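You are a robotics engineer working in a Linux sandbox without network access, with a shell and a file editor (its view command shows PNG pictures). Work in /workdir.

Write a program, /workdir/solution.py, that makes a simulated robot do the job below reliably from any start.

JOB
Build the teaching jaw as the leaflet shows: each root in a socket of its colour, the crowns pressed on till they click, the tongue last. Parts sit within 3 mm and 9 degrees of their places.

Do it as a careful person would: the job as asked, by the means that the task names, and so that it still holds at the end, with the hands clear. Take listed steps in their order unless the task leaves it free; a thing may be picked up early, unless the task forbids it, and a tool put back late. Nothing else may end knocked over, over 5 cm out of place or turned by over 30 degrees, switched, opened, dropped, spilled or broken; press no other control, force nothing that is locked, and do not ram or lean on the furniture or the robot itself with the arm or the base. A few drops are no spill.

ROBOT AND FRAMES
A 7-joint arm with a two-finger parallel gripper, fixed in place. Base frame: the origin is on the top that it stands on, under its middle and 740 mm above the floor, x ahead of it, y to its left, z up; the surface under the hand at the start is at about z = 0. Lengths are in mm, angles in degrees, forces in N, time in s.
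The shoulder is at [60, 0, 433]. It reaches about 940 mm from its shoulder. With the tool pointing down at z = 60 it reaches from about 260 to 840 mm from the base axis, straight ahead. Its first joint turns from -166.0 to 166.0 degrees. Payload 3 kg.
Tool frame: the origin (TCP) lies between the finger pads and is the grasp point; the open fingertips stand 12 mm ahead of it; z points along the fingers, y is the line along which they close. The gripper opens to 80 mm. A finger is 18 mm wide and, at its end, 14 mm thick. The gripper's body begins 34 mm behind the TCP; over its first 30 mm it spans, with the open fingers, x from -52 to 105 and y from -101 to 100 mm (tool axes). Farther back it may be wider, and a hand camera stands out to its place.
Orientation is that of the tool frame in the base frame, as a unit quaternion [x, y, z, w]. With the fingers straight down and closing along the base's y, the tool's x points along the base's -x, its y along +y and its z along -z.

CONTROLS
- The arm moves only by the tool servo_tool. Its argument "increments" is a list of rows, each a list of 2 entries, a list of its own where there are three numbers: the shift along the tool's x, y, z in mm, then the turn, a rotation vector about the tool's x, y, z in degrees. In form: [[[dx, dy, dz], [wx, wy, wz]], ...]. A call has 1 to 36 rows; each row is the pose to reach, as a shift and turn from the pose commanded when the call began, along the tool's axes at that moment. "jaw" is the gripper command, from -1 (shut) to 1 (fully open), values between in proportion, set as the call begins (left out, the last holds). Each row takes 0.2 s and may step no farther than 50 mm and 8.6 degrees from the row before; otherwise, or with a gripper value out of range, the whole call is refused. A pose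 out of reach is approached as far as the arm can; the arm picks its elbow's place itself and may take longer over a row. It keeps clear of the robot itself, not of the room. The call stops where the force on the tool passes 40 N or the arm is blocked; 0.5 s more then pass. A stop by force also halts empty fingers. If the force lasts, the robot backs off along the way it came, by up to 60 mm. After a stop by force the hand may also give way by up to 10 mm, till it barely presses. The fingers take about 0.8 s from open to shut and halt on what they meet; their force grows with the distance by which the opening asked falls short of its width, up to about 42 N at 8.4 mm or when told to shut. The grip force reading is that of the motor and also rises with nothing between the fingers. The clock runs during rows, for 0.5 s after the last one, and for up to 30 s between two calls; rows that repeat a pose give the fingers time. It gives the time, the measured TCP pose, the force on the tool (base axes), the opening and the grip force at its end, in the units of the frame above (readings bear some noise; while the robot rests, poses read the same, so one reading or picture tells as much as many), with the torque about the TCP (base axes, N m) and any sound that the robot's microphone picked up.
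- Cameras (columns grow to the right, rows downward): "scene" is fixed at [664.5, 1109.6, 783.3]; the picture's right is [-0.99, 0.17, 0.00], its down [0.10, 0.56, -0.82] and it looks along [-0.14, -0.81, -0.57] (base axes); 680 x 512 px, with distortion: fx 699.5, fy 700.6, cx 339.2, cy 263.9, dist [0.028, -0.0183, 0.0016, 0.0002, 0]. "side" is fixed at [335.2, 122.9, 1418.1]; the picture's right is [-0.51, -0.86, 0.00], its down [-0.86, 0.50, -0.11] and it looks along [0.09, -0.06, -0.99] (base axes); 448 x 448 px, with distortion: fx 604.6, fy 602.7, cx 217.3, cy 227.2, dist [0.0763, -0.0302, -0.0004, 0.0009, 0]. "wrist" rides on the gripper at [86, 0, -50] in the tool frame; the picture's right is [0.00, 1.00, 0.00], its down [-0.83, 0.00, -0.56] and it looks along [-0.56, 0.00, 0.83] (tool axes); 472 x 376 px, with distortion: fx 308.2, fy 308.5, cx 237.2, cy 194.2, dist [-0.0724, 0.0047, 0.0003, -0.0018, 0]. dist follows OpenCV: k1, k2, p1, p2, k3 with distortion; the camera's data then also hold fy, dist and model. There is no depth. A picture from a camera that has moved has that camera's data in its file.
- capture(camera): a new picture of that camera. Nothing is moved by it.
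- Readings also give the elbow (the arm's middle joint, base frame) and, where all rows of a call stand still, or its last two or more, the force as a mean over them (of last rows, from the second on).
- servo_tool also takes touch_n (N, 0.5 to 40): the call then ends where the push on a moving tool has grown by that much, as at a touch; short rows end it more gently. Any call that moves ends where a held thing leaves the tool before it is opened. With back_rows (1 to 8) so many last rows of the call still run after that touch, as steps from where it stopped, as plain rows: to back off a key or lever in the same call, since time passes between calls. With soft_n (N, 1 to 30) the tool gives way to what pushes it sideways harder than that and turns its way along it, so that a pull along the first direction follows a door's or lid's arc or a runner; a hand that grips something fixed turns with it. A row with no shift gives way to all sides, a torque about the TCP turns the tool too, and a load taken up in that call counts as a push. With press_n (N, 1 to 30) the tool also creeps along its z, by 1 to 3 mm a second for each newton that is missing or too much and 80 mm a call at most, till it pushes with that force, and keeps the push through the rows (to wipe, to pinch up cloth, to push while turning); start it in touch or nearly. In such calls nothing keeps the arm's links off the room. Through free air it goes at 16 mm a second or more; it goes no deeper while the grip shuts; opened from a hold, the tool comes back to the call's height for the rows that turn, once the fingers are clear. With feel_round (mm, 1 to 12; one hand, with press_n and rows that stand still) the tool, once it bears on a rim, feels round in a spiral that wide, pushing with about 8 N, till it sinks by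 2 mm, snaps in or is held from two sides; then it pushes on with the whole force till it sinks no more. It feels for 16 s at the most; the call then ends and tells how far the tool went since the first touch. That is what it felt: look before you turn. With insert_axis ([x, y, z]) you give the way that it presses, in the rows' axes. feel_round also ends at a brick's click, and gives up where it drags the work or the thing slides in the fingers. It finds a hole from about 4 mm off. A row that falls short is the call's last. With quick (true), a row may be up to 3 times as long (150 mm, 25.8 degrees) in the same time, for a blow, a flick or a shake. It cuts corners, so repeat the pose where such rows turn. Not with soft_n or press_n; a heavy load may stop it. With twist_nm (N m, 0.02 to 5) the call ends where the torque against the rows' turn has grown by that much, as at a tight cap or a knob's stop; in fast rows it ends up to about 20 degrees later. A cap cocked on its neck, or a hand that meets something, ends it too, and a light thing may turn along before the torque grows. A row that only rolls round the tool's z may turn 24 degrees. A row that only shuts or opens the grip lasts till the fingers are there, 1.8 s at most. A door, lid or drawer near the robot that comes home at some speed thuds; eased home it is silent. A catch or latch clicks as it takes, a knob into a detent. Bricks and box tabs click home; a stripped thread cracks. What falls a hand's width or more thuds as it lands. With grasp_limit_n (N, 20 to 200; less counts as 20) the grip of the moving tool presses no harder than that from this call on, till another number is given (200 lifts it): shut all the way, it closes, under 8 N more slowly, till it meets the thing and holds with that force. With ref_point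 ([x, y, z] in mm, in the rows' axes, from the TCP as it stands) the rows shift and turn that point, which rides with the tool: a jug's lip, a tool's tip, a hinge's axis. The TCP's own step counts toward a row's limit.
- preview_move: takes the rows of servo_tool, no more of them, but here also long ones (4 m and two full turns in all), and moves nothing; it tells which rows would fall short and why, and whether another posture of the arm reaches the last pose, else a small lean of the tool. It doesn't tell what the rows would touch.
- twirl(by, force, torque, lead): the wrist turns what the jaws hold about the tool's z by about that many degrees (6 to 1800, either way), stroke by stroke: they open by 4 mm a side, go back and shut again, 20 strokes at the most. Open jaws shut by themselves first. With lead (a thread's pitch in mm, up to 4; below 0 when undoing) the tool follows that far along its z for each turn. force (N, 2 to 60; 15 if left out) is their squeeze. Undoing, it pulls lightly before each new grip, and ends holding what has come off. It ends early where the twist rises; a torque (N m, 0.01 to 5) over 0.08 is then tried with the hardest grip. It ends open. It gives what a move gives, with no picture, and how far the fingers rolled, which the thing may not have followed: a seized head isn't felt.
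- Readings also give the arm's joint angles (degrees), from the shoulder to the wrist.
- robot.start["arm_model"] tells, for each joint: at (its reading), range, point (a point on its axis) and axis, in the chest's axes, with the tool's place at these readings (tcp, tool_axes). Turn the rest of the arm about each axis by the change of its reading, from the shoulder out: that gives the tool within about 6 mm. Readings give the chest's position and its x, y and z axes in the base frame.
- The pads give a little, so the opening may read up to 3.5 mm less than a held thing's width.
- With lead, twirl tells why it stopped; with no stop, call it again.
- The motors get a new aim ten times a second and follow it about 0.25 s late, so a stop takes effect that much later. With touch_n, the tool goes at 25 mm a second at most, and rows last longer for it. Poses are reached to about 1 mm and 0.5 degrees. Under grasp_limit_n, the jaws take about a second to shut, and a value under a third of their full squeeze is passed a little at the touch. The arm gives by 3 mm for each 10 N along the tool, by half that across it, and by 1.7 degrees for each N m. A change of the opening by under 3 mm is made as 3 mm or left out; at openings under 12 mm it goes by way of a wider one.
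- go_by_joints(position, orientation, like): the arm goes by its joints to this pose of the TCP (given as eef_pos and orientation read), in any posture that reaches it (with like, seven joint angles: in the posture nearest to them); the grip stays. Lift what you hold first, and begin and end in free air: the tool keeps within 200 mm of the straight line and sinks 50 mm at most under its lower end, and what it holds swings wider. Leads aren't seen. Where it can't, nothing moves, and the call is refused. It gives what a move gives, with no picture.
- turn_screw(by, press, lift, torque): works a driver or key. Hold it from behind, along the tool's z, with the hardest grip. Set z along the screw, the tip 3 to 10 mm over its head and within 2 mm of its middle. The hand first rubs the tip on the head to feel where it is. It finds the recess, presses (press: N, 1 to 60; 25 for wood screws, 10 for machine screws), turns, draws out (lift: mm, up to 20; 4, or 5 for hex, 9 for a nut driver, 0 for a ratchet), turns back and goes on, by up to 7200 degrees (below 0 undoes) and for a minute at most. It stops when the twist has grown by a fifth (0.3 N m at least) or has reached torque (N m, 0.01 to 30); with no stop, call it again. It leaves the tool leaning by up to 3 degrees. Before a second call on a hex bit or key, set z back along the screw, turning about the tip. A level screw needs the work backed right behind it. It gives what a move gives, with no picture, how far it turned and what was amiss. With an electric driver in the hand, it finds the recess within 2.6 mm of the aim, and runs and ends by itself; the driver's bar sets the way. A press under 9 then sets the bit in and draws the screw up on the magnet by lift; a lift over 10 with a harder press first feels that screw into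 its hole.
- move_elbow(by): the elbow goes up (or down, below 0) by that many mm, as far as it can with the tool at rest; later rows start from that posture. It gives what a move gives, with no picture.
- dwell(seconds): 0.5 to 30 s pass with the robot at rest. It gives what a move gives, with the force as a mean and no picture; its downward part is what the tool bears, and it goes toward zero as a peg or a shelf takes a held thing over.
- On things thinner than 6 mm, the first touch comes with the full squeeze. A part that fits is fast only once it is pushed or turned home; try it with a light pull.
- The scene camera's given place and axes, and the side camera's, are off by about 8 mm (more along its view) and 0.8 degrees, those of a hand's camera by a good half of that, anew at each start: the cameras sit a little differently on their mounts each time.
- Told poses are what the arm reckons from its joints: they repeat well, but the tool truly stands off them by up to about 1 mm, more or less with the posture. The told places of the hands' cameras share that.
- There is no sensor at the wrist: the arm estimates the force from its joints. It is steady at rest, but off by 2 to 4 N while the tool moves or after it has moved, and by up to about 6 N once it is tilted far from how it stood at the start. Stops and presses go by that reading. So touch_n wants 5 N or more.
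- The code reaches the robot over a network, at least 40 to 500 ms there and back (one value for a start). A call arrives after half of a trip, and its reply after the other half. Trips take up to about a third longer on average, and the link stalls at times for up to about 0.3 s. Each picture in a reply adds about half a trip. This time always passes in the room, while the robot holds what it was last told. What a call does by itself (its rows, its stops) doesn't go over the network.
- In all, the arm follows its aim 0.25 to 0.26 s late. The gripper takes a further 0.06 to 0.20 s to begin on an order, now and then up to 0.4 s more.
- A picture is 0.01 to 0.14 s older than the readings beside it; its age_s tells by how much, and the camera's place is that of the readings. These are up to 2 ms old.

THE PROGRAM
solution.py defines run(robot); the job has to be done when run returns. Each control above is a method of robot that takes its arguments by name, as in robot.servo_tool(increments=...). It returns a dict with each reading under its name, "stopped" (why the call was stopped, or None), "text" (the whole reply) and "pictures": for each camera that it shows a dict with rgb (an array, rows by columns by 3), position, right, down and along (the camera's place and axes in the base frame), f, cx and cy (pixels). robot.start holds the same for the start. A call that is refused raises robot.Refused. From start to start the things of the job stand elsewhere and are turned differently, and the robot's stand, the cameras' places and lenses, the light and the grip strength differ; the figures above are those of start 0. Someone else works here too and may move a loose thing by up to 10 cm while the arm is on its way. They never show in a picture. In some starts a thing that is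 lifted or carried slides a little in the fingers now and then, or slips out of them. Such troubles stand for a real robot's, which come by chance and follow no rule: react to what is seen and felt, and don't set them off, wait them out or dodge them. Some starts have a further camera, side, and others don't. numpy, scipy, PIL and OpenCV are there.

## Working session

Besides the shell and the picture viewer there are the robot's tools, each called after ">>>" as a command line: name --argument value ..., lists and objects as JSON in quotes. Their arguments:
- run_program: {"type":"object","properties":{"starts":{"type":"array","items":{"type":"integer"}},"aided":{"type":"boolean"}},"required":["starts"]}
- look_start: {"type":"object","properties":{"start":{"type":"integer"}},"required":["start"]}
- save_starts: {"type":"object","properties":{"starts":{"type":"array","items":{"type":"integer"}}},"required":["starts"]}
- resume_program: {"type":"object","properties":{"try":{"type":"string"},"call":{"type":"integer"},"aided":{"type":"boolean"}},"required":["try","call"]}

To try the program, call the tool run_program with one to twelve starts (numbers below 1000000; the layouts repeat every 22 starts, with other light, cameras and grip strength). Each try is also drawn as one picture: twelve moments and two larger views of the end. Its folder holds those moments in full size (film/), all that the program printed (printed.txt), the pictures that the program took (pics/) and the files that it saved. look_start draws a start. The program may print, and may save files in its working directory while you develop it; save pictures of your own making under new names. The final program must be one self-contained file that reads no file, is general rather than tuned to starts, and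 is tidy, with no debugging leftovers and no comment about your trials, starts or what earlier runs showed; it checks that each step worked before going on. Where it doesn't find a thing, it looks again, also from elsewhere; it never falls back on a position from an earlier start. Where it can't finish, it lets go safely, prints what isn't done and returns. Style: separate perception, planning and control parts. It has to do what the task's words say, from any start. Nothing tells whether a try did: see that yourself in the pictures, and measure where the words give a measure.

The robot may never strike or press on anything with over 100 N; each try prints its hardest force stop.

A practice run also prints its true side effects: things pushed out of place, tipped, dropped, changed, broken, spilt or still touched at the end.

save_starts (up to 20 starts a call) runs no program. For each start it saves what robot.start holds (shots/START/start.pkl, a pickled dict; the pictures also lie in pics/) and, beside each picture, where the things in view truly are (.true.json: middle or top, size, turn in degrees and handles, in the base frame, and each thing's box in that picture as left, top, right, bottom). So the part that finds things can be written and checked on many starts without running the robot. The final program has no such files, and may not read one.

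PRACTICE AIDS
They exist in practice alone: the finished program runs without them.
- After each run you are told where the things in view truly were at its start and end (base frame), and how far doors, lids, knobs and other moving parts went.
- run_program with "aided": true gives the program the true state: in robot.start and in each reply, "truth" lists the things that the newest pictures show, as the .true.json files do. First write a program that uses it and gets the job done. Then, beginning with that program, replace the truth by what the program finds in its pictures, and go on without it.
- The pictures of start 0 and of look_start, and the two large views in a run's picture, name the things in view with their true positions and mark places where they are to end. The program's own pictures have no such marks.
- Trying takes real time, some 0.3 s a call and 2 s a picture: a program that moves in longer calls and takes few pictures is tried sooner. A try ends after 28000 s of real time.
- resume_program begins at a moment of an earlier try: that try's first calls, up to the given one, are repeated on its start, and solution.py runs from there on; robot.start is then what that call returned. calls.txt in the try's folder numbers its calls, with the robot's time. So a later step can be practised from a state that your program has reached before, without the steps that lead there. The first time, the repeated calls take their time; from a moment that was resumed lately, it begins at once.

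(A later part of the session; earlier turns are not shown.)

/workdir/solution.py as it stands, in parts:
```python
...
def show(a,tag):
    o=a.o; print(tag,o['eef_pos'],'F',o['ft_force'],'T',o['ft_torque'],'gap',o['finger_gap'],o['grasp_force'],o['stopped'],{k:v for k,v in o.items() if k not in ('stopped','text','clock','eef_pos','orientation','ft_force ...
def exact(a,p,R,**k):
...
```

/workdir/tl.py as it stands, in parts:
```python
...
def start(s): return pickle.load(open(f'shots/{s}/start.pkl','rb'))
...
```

View /workdir/v/a.png

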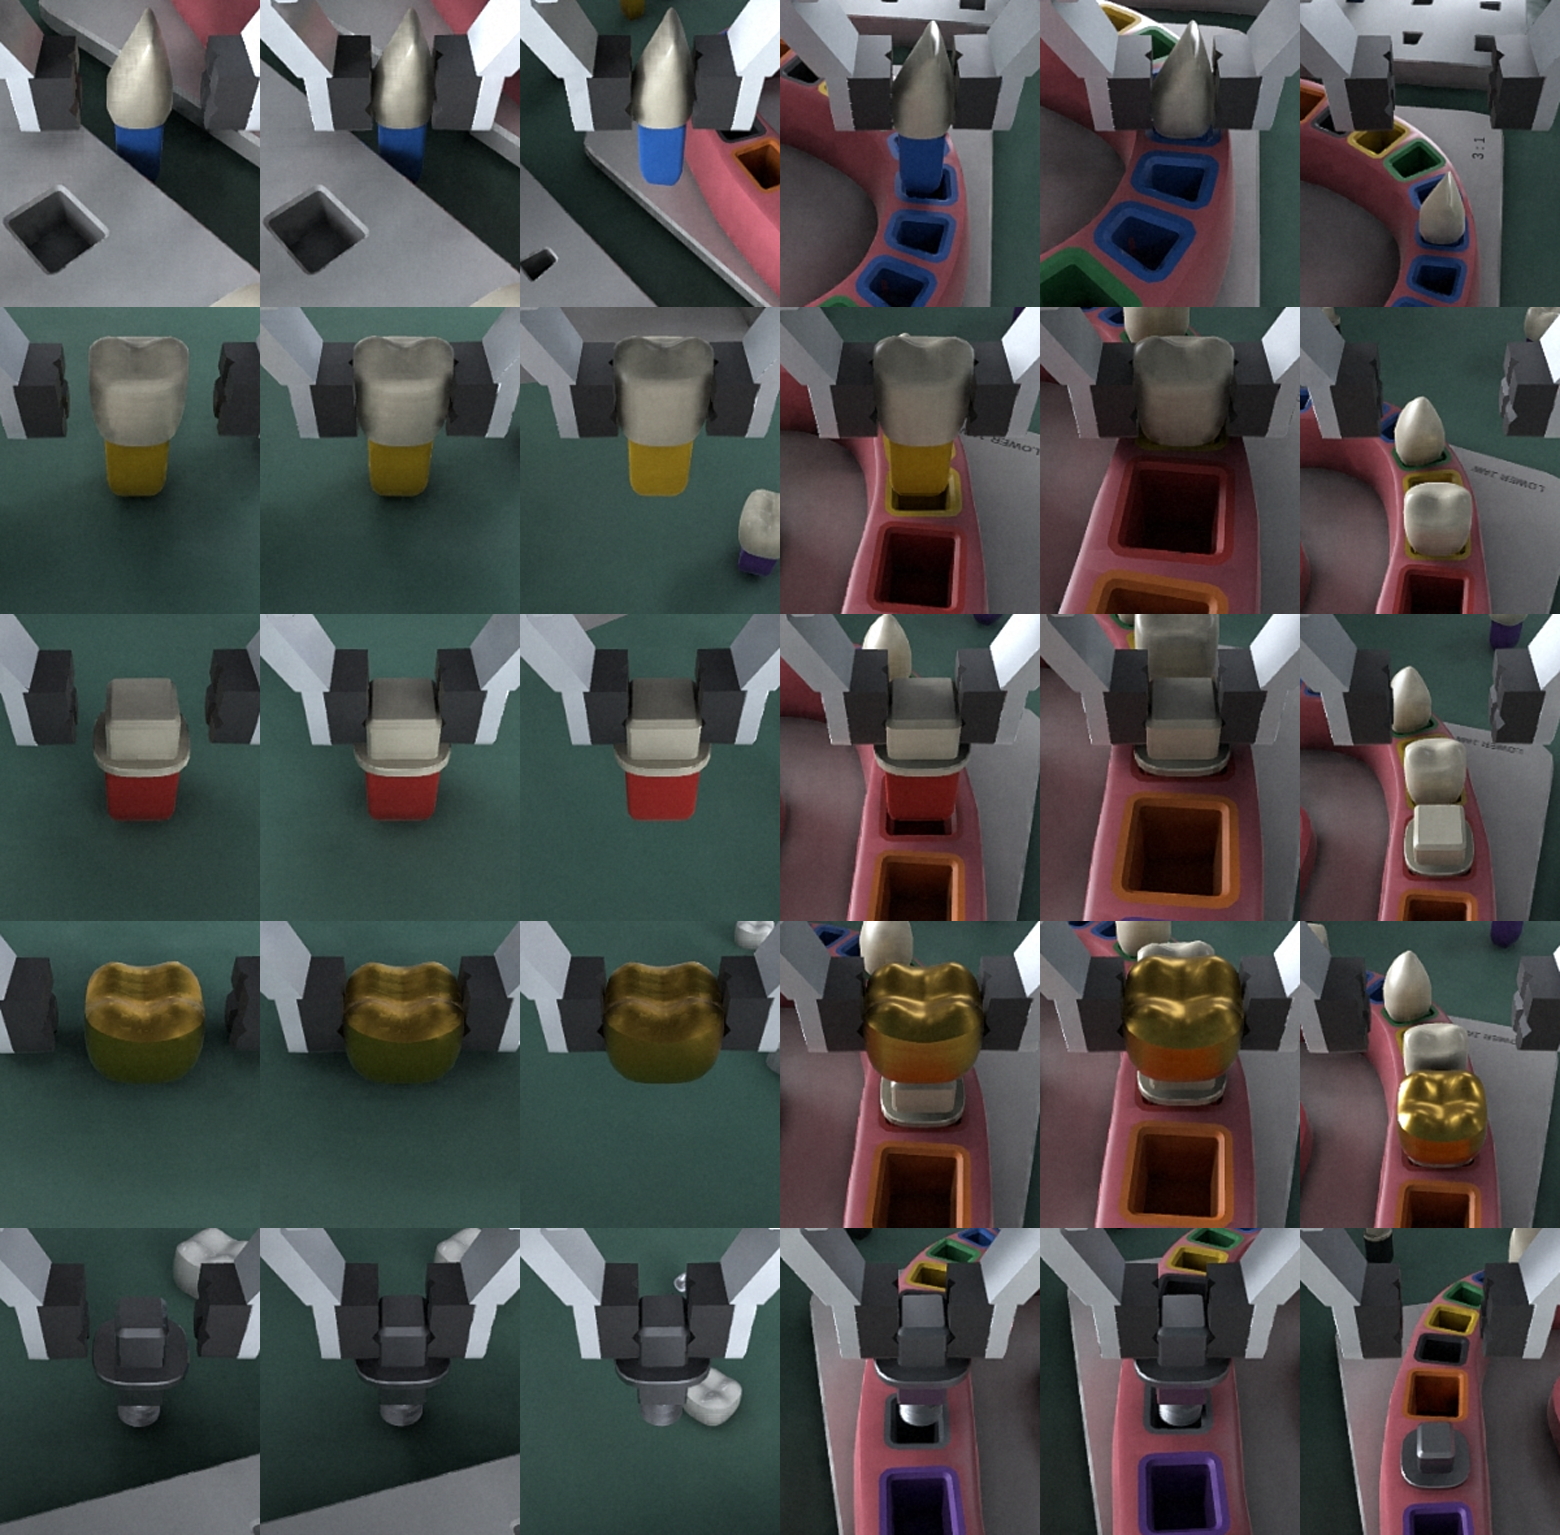

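```bash
cd /workdir
cat > src/00_head.py <<'E'
"""Builds the teaching jaw: roots into their sockets, crowns pressed on, the tongue last.

The file has five parts: the kit's shapes, perception, planning, control and the job itself.
Lengths are in mm, angles in degrees, and poses are 4 x 4 matrices in the base frame.
"""
import copy
import itertools
from dataclasses import dataclass, field

import cv2
import numpy as np
from scipy import ndimage
from scipy.optimize import least_squares
from scipy.spatial.transform import Rotation

UP = np.array([0.0, 0.0, 1.0])


def pose(position=(0, 0, 0), turn=(0, 0, 0)):
    """Pose from a position and a rotation vector."""
    T = np.eye(4)
    T[:3, :3] = cv2.Rodrigues(np.radians(np.asarray(turn, float)))[0]
    T[:3, 3] = position
    return T


def flat(x, y, z, yaw):
    """Upright pose, turned by yaw about the vertical."""
    return pose((x, y, z), (0, 0, yaw))


def shifted(T, by):
    """The pose moved along the base axes."""
    return pose(by) @ T


def inverse(T):
    inv = np.eye(4)
    inv[:3, :3] = T[:3, :3].T
    inv[:3, 3] = -T[:3, :3].T @ T[:3, 3]
    return inv


def place(T, points):
    return np.asarray(points, float) @ T[:3, :3].T + T[:3, 3]


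def turn_of(T):
    return Rotation.from_matrix(T[:3, :3]).as_rotvec(degrees=True)


def yaw_of(T):
    return np.degrees(np.arctan2(T[1, 0], T[0, 0]))


def tilt_of(T):
    return np.degrees(np.arccos(np.clip(T[2, 2], -1, 1)))


def difference(A, B):
    """Distance and angle between two poses."""
    D = inverse(A) @ B
    return np.linalg.norm(D[:3, 3]), np.linalg.norm(turn_of(D))


def wrap(angle, period=360):
    return (angle + period / 2) % period - period / 2


def unit(v):
    return v / np.maximum(np.linalg.norm(v, axis=-1, keepdims=True), 1e-9)


def lattice(*axes):
    return np.stack(np.meshgrid(*axes, indexing="ij"), -1)


E
cat > src/30_kin.py <<'E'
# ======================================================================================
# Planning: kinematics
# ======================================================================================

class Kinematics:
    """Forward and inverse kinematics from the robot's own description, for batches of postures."""

    def __init__(self, start):
        model = start["arm_model"]
        chest = np.eye(4)
        chest[:3, :3] = np.transpose(start["chest axes"])
        chest[:3, 3] = start["chest position"]
        self.home = np.array(model["at"], float)
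        self.low, self.high = np.transpose(model["range"])
        self.points = place(chest, model["point"])
        self.axes = unit(np.array(model["axis"]) @ chest[:3, :3].T)
        self.tool = np.eye(4)
        self.tool[:3, :3] = Rotation.from_matrix(chest[:3, :3] @ np.transpose(model["tool_axes"])).as_matrix()
        self.tool[:3, 3] = place(chest, model["tcp"])
        self.shoulder = self.points[1]
        self.cross = np.array([np.cross(np.eye(3), axis) for axis in self.axes])

    def forward(self, q):
        """Tool poses, joint points and joint axes for postures q (n x 7)."""
        angle = np.radians(np.atleast_2d(q) - self.home)
        R, t = np.tile(np.eye(3), (len(angle), 1, 1)), np.zeros((len(angle), 3))
        points, axes = [], []
        for a, point, axis, K in zip(angle.T[:, :, None, None], self.points, self.axes, self.cross):
            points.append(R @ point + t)
            axes.append(R @ axis)
            R = R @ (np.eye(3) + np.sin(a) * K + (1 - np.cos(a)) * (K @ K))
            t = points[-1] - R @ point
        T = np.tile(np.eye(4), (len(angle), 1, 1))
        T[:, :3, :3], T[:, :3, 3] = R @ self.tool[:3, :3], R @ self.tool[:3, 3] + t
        return T, np.stack(points, 1), np.stack(axes, 1)

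    def solve(self, targets, seeds, rounds=45):
        """Postures near the seeds that reach the targets, and which of them do."""
        low, high = self.low + 3, self.high - 3
        q = np.clip(seeds, low, high)
        for k in range(rounds + 1):
            T, points, axes = self.forward(q)
            turn = Rotation.from_matrix(targets[:, :3, :3] @ T[:, :3, :3].transpose(0, 2, 1)).as_rotvec()
            error = np.c_[targets[:, :3, 3] - T[:, :3, 3], 200 * turn]
            size = np.linalg.norm(error, axis=1)
            if k == rounds or size.max() < 0.05:
                break
            J = np.concatenate([np.cross(axes, T[:, None, :3, 3] - points), 200 * axes], 2)
            freedom = np.clip(np.minimum(q - low, high - q) / 12, 0.02, 1)[:, :, None]
            damping = (20 + 6 * size)[:, None, None] * np.eye(6)
            step = (freedom * J) @ np.linalg.solve(J.transpose(0, 2, 1) @ (freedom * J) + damping, error[..., None])
            step = np.degrees(step[..., 0])
            q = np.clip(q + step / np.maximum(1, np.abs(step).max(1, keepdims=True) / 15), low, high)
        return q, size < 0.6

    def postures(self, targets):
        """Several postures for each target (n x m x 7), elbow up or swung aside, and which are valid."""
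        targets = np.asarray(targets)
        offset = targets[:, :3, 3] - self.shoulder
        azimuth = np.degrees(np.arctan2(offset[:, 1], offset[:, 0]))
        heading = np.degrees(np.arctan2(targets[:, 0, 1], targets[:, 1, 1]))
        stretch = np.clip((np.hypot(offset[:, 0], offset[:, 1]) - 300) / 500, 0, 1)
        middle = (self.low[6] + self.high[6]) / 2
        seeds = []
        for swing, twist in ((0, 0), (35, 0), (-35, 0), (0, 70), (0, -70)):
            roll = middle + wrap(azimuth + heading + twist - middle)
            seeds.append(np.c_[azimuth - swing * 0.7, 15 + 45 * stretch, swing + 0 * roll, 155 - 85 * stretch,
                               twist + 0 * roll, 15 + 35 * stretch, roll])
        seeds = np.stack(seeds, 1)
        q, valid = self.solve(np.repeat(targets, seeds.shape[1], 0), seeds.reshape(-1, 7))
        return q.reshape(seeds.shape), valid.reshape(seeds.shape[:2])

    def strain(self, q):
        """How awkward postures are: near a joint's end, or with the elbow or forearm twisted."""
        room = np.minimum(q - self.low, self.high - q)
        return (np.clip(1 - room / 15, 0, 1) ** 2).sum(-1) + (np.abs(q[..., 2]) + 0.7 * np.abs(q[..., 4])) / 100


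E
cat > t_kin.py <<'E'
from tl import start,pickle
import time
exec(open('src/00_head.py').read()+open('src/30_kin.py').read())
K=Kinematics(start(0))
S=pickle.load(open('runs/008_start0/shots.pkl','rb'))+pickle.load(open('runs/007_start0/shots.pkl','rb'))
T,P,A=K.forward(np.array([s['J'] for s in S]))
e=T[:,:3,3]-np.array([s['pos'] for s in S]); print('fk err',abs(e).max(0),e.std(0))
def tool(p,h,lean=0): return flat(*p,h)@pose(turn=(0,180,0))@pose(turn=(0,-lean,0))
np.set_printoptions(suppress=True,linewidth=150)
Ts=[tool((354,115,56),h) for h in range(-180,180,30)]+[tool((700,115,40),h) for h in range(-160,-100,10)]+[tool((883,225,38),195,-l) for l in (20,30,35,40,45,50)]+[tool((164,-94,38),0,-l) for l in (0,10,20,30,40,50)]
t=time.time(); q,ok=K.postures(Ts); print(time.time()-t)
for a,b in zip(q,ok):
    c=np.where(b,K.strain(a),99); i=c.argmin(); print(b.astype(int),a[i].round(),c[i].round(2))
E
OMP_NUM_THREADS=1 python3 t_kin.py
```

```text
fk err [0.8657443  0.98686725 0.82621475] [0.3989062  0.35418011 0.24538131]
0.03451871871948242
[1 1 1 1 1] [  21.   32.   -0.  161.   -0.  -14. -159.] 0.03
[1 1 1 1 1] [  21.   32.   -0.  161.    0.  -14. -189.] 0.03
[1 1 1 1 1] [  25.   33.   -7.  161.  -15.  -14. -206.] 0.82
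[1 1 1 1 1] [ 19.  32.   4. 161.   8. -14. 104.] 0.12
[1 1 1 1 1] [ 21.  32.  -0. 161.   0. -14.  81.] 0.03
[1 1 1 1 1] [ 21.  32.  -0. 161.   0. -14.  51.] 0.03
[1 1 1 1 1] [ 21.  32.  -0. 161.  -0. -14.  21.] 0.03
[1 1 1 1 1] [ 21.  32.  -0. 161.  -0. -14.  -9.] 0.03
[1 1 1 1 1] [ 21.  32.  -0. 161.  -0. -14. -39.] 0.03
[1 1 1 1 1] [ 21.  32.  -0. 161.  -0. -14. -69.] 0.03
[1 1 1 1 1] [ 21.  32.  -0. 161.  -0. -14. -99.] 0.03
[1 1 1 1 1] [  21.   32.   -0.  161.   -0.  -14. -129.] 0.03
[1 1 1 1 0] [  10.   55.   -0.   96.    0.   28. -190.] 0.0
[1 1 1 1 0] [  10.   55.   -0.   96.    0.   28. -200.] 0.15
[1 1 1 1 1] [   6.   55.    5.   96.   -8.   29. -205.] 0.63
[1 1 1 1 1] [  -3.   57.   14.   95.  -23.   31. -206.] 0.91
[1 1 1 1 1] [ 24.  57. -14.  95.  24.  31. 116.] 0.92
[1 1 1 1 1] [ 15.  55.  -5.  96.   8.  29. 115.] 0.64
[0 0 0 0 0] [  15.   95.   -0.   26.    0.   38. -180.] 99.0
[0 0 0 0 0] [  15.   96.   -0.   27.   -0.   26. -180.] 99.0
[1 1 1 1 0] [  15.   93.   -0.   35.   -0.   16. -179.] 0.4
[1 1 1 1 0] [  15.   93.   -0.   39.   -0.    8. -179.] 0.36
[1 1 1 1 0] [  15.   95.   -1.   39.    0.    2. -179.] 0.51
[0 0 0 0 0] [  15.   96.   -1.   37.   -0.   -4. -179.] 99.0
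[0 0 0 0 0] [-42.  46.  -0. 171.  -0. -30. -42.] 99.0
[0 0 0 0 0] [ -7.  49. -25. 171. -27. -30.  -4.] 99.0
[1 1 1 1 1] [-28.  43.  12. 171.  47. -20. -61.] 1.11
[1 1 1 1 1] [ -4.  38. -15. 171.  -0.   1. -18.] 0.78
[1 1 1 1 1] [  0.  38. -16. 166.  -1.  16. -15.] 0.36
[1 1 1 1 1] [  2.  41. -16. 159.  -2.  30. -13.] 0.17
```

```bash
cd /workdir; ls; cat src/00_head.py; cat src/30_kin.py
```

```text
core0.py
crops.py
exp.py
fitjaw.py
fitshape.py
jawfit.pkl
pics
rect.py
runs
shape_canine.json
shape_gold.json
shape_implant.json
shape_incisor.json
shape_molar.json
shape_mstump.json
shape_premolar.json
shape_pstump.json
shape_steel.json
shape_tongue.json
shape_white.json
shape_wisdom.json
shots
solution.py
src
start0
t_kin.py
tl.py
v
xlib.py
"""Builds the teaching jaw: roots into their sockets, crowns pressed on, the tongue last.

The file has five parts: the kit's shapes, perception, planning, control and the job itself.
Lengths are in mm, angles in degrees, and poses are 4 x 4 matrices in the base frame.
"""
import copy
import itertools
from dataclasses import dataclass, field

import cv2
import numpy as np
from scipy import ndimage
from scipy.optimize import least_squares
from scipy.spatial.transform import Rotation

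UP = np.array([0.0, 0.0, 1.0])


def pose(position=(0, 0, 0), turn=(0, 0, 0)):
    """Pose from a position and a rotation vector."""
    T = np.eye(4)
    T[:3, :3] = cv2.Rodrigues(np.radians(np.asarray(turn, float)))[0]
    T[:3, 3] = position
    return T


def flat(x, y, z, yaw):
    """Upright pose, turned by yaw about the vertical."""
    return pose((x, y, z), (0, 0, yaw))


def shifted(T, by):
    """The pose moved along the base axes."""
    return pose(by) @ T


def inverse(T):
    inv = np.eye(4)
    inv[:3, :3] = T[:3, :3].T
    inv[:3, 3] = -T[:3, :3].T @ T[:3, 3]
    return inv


def place(T, points):
    return np.asarray(points, float) @ T[:3, :3].T + T[:3, 3]


def turn_of(T):
    return Rotation.from_matrix(T[:3, :3]).as_rotvec(degrees=True)


def yaw_of(T):
    return np.degrees(np.arctan2(T[1, 0], T[0, 0]))


def tilt_of(T):
    return np.degrees(np.arccos(np.clip(T[2, 2], -1, 1)))


def difference(A, B):
    """Distance and angle between two poses."""
    D = inverse(A) @ B
    return np.linalg.norm(D[:3, 3]), np.linalg.norm(turn_of(D))


def wrap(angle, period=360):
    return (angle + period / 2) % period - period / 2


def unit(v):
    return v / np.maximum(np.linalg.norm(v, axis=-1, keepdims=True), 1e-9)


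def lattice(*axes):
    return np.stack(np.meshgrid(*axes, indexing="ij"), -1)


# ======================================================================================
# Planning: kinematics
# ======================================================================================

class Kinematics:
    """Forward and inverse kinematics from the robot's own description, for batches of postures."""

    def __init__(self, start):
        model = start["arm_model"]
        chest = np.eye(4)
        chest[:3, :3] = np.transpose(start["chest axes"])
        chest[:3, 3] = start["chest position"]
        self.home = np.array(model["at"], float)
        self.low, self.high = np.transpose(model["range"])
        self.points = place(chest, model["point"])
        self.axes = unit(np.array(model["axis"]) @ chest[:3, :3].T)
        self.tool = np.eye(4)
        self.tool[:3, :3] = Rotation.from_matrix(chest[:3, :3] @ np.transpose(model["tool_axes"])).as_matrix()
        self.tool[:3, 3] = place(chest, model["tcp"])
        self.shoulder = self.points[1]
        self.cross = np.array([np.cross(np.eye(3), axis) for axis in self.axes])

    def forward(self, q):
        """Tool poses, joint points and joint axes for postures q (n x 7)."""
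        angle = np.radians(np.atleast_2d(q) - self.home)
        R, t = np.tile(np.eye(3), (len(angle), 1, 1)), np.zeros((len(angle), 3))
        points, axes = [], []
        for a, point, axis, K in zip(angle.T[:, :, None, None], self.points, self.axes, self.cross):
            points.append(R @ point + t)
            axes.append(R @ axis)
            R = R @ (np.eye(3) + np.sin(a) * K + (1 - np.cos(a)) * (K @ K))
            t = points[-1] - R @ point
        T = np.tile(np.eye(4), (len(angle), 1, 1))
        T[:, :3, :3], T[:, :3, 3] = R @ self.tool[:3, :3], R @ self.tool[:3, 3] + t
        return T, np.stack(points, 1), np.stack(axes, 1)

    def solve(self, targets, seeds, rounds=45):
        """Postures near the seeds that reach the targets, and which of them do."""
        low, high = self.low + 3, self.high - 3
        q = np.clip(seeds, low, high)
        for k in range(rounds + 1):
            T, points, axes = self.forward(q)
            turn = Rotation.from_matrix(targets[:, :3, :3] @ T[:, :3, :3].transpose(0, 2, 1)).as_rotvec()
            error = np.c_[targets[:, :3, 3] - T[:, :3, 3], 200 * turn]
            size = np.linalg.norm(error, axis=1)
            if k == rounds or size.max() < 0.05:
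                break
            J = np.concatenate([np.cross(axes, T[:, None, :3, 3] - points), 200 * axes], 2)
            freedom = np.clip(np.minimum(q - low, high - q) / 12, 0.02, 1)[:, :, None]
            damping = (20 + 6 * size)[:, None, None] * np.eye(6)
            step = (freedom * J) @ np.linalg.solve(J.transpose(0, 2, 1) @ (freedom * J) + damping, error[..., None])
            step = np.degrees(step[..., 0])
            q = np.clip(q + step / np.maximum(1, np.abs(step).max(1, keepdims=True) / 15), low, high)
        return q, size < 0.6

    def postures(self, targets):
        """Several postures for each target (n x m x 7), elbow up or swung aside, and which are valid."""
        targets = np.asarray(targets)
        offset = targets[:, :3, 3] - self.shoulder
        azimuth = np.degrees(np.arctan2(offset[:, 1], offset[:, 0]))
        heading = np.degrees(np.arctan2(targets[:, 0, 1], targets[:, 1, 1]))
        stretch = np.clip((np.hypot(offset[:, 0], offset[:, 1]) - 300) / 500, 0, 1)
        middle = (self.low[6] + self.high[6]) / 2
        seeds = []
        for swing, twist in ((0, 0), (35, 0), (-35, 0), (0, 70), (0, -70)):
            roll = middle + wrap(azimuth + heading + twist - middle)
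            seeds.append(np.c_[azimuth - swing * 0.7, 15 + 45 * stretch, swing + 0 * roll, 155 - 85 * stretch,
                               twist + 0 * roll, 15 + 35 * stretch, roll])
        seeds = np.stack(seeds, 1)
        q, valid = self.solve(np.repeat(targets, seeds.shape[1], 0), seeds.reshape(-1, 7))
        return q.reshape(seeds.shape), valid.reshape(seeds.shape[:2])

    def strain(self, q):
        """How awkward postures are: near a joint's end, or with the elbow or forearm twisted."""
        room = np.minimum(q - self.low, self.high - q)
        return (np.clip(1 - room / 15, 0, 1) ** 2).sum(-1) + (np.abs(q[..., 2]) + 0.7 * np.abs(q[..., 4])) / 100
```

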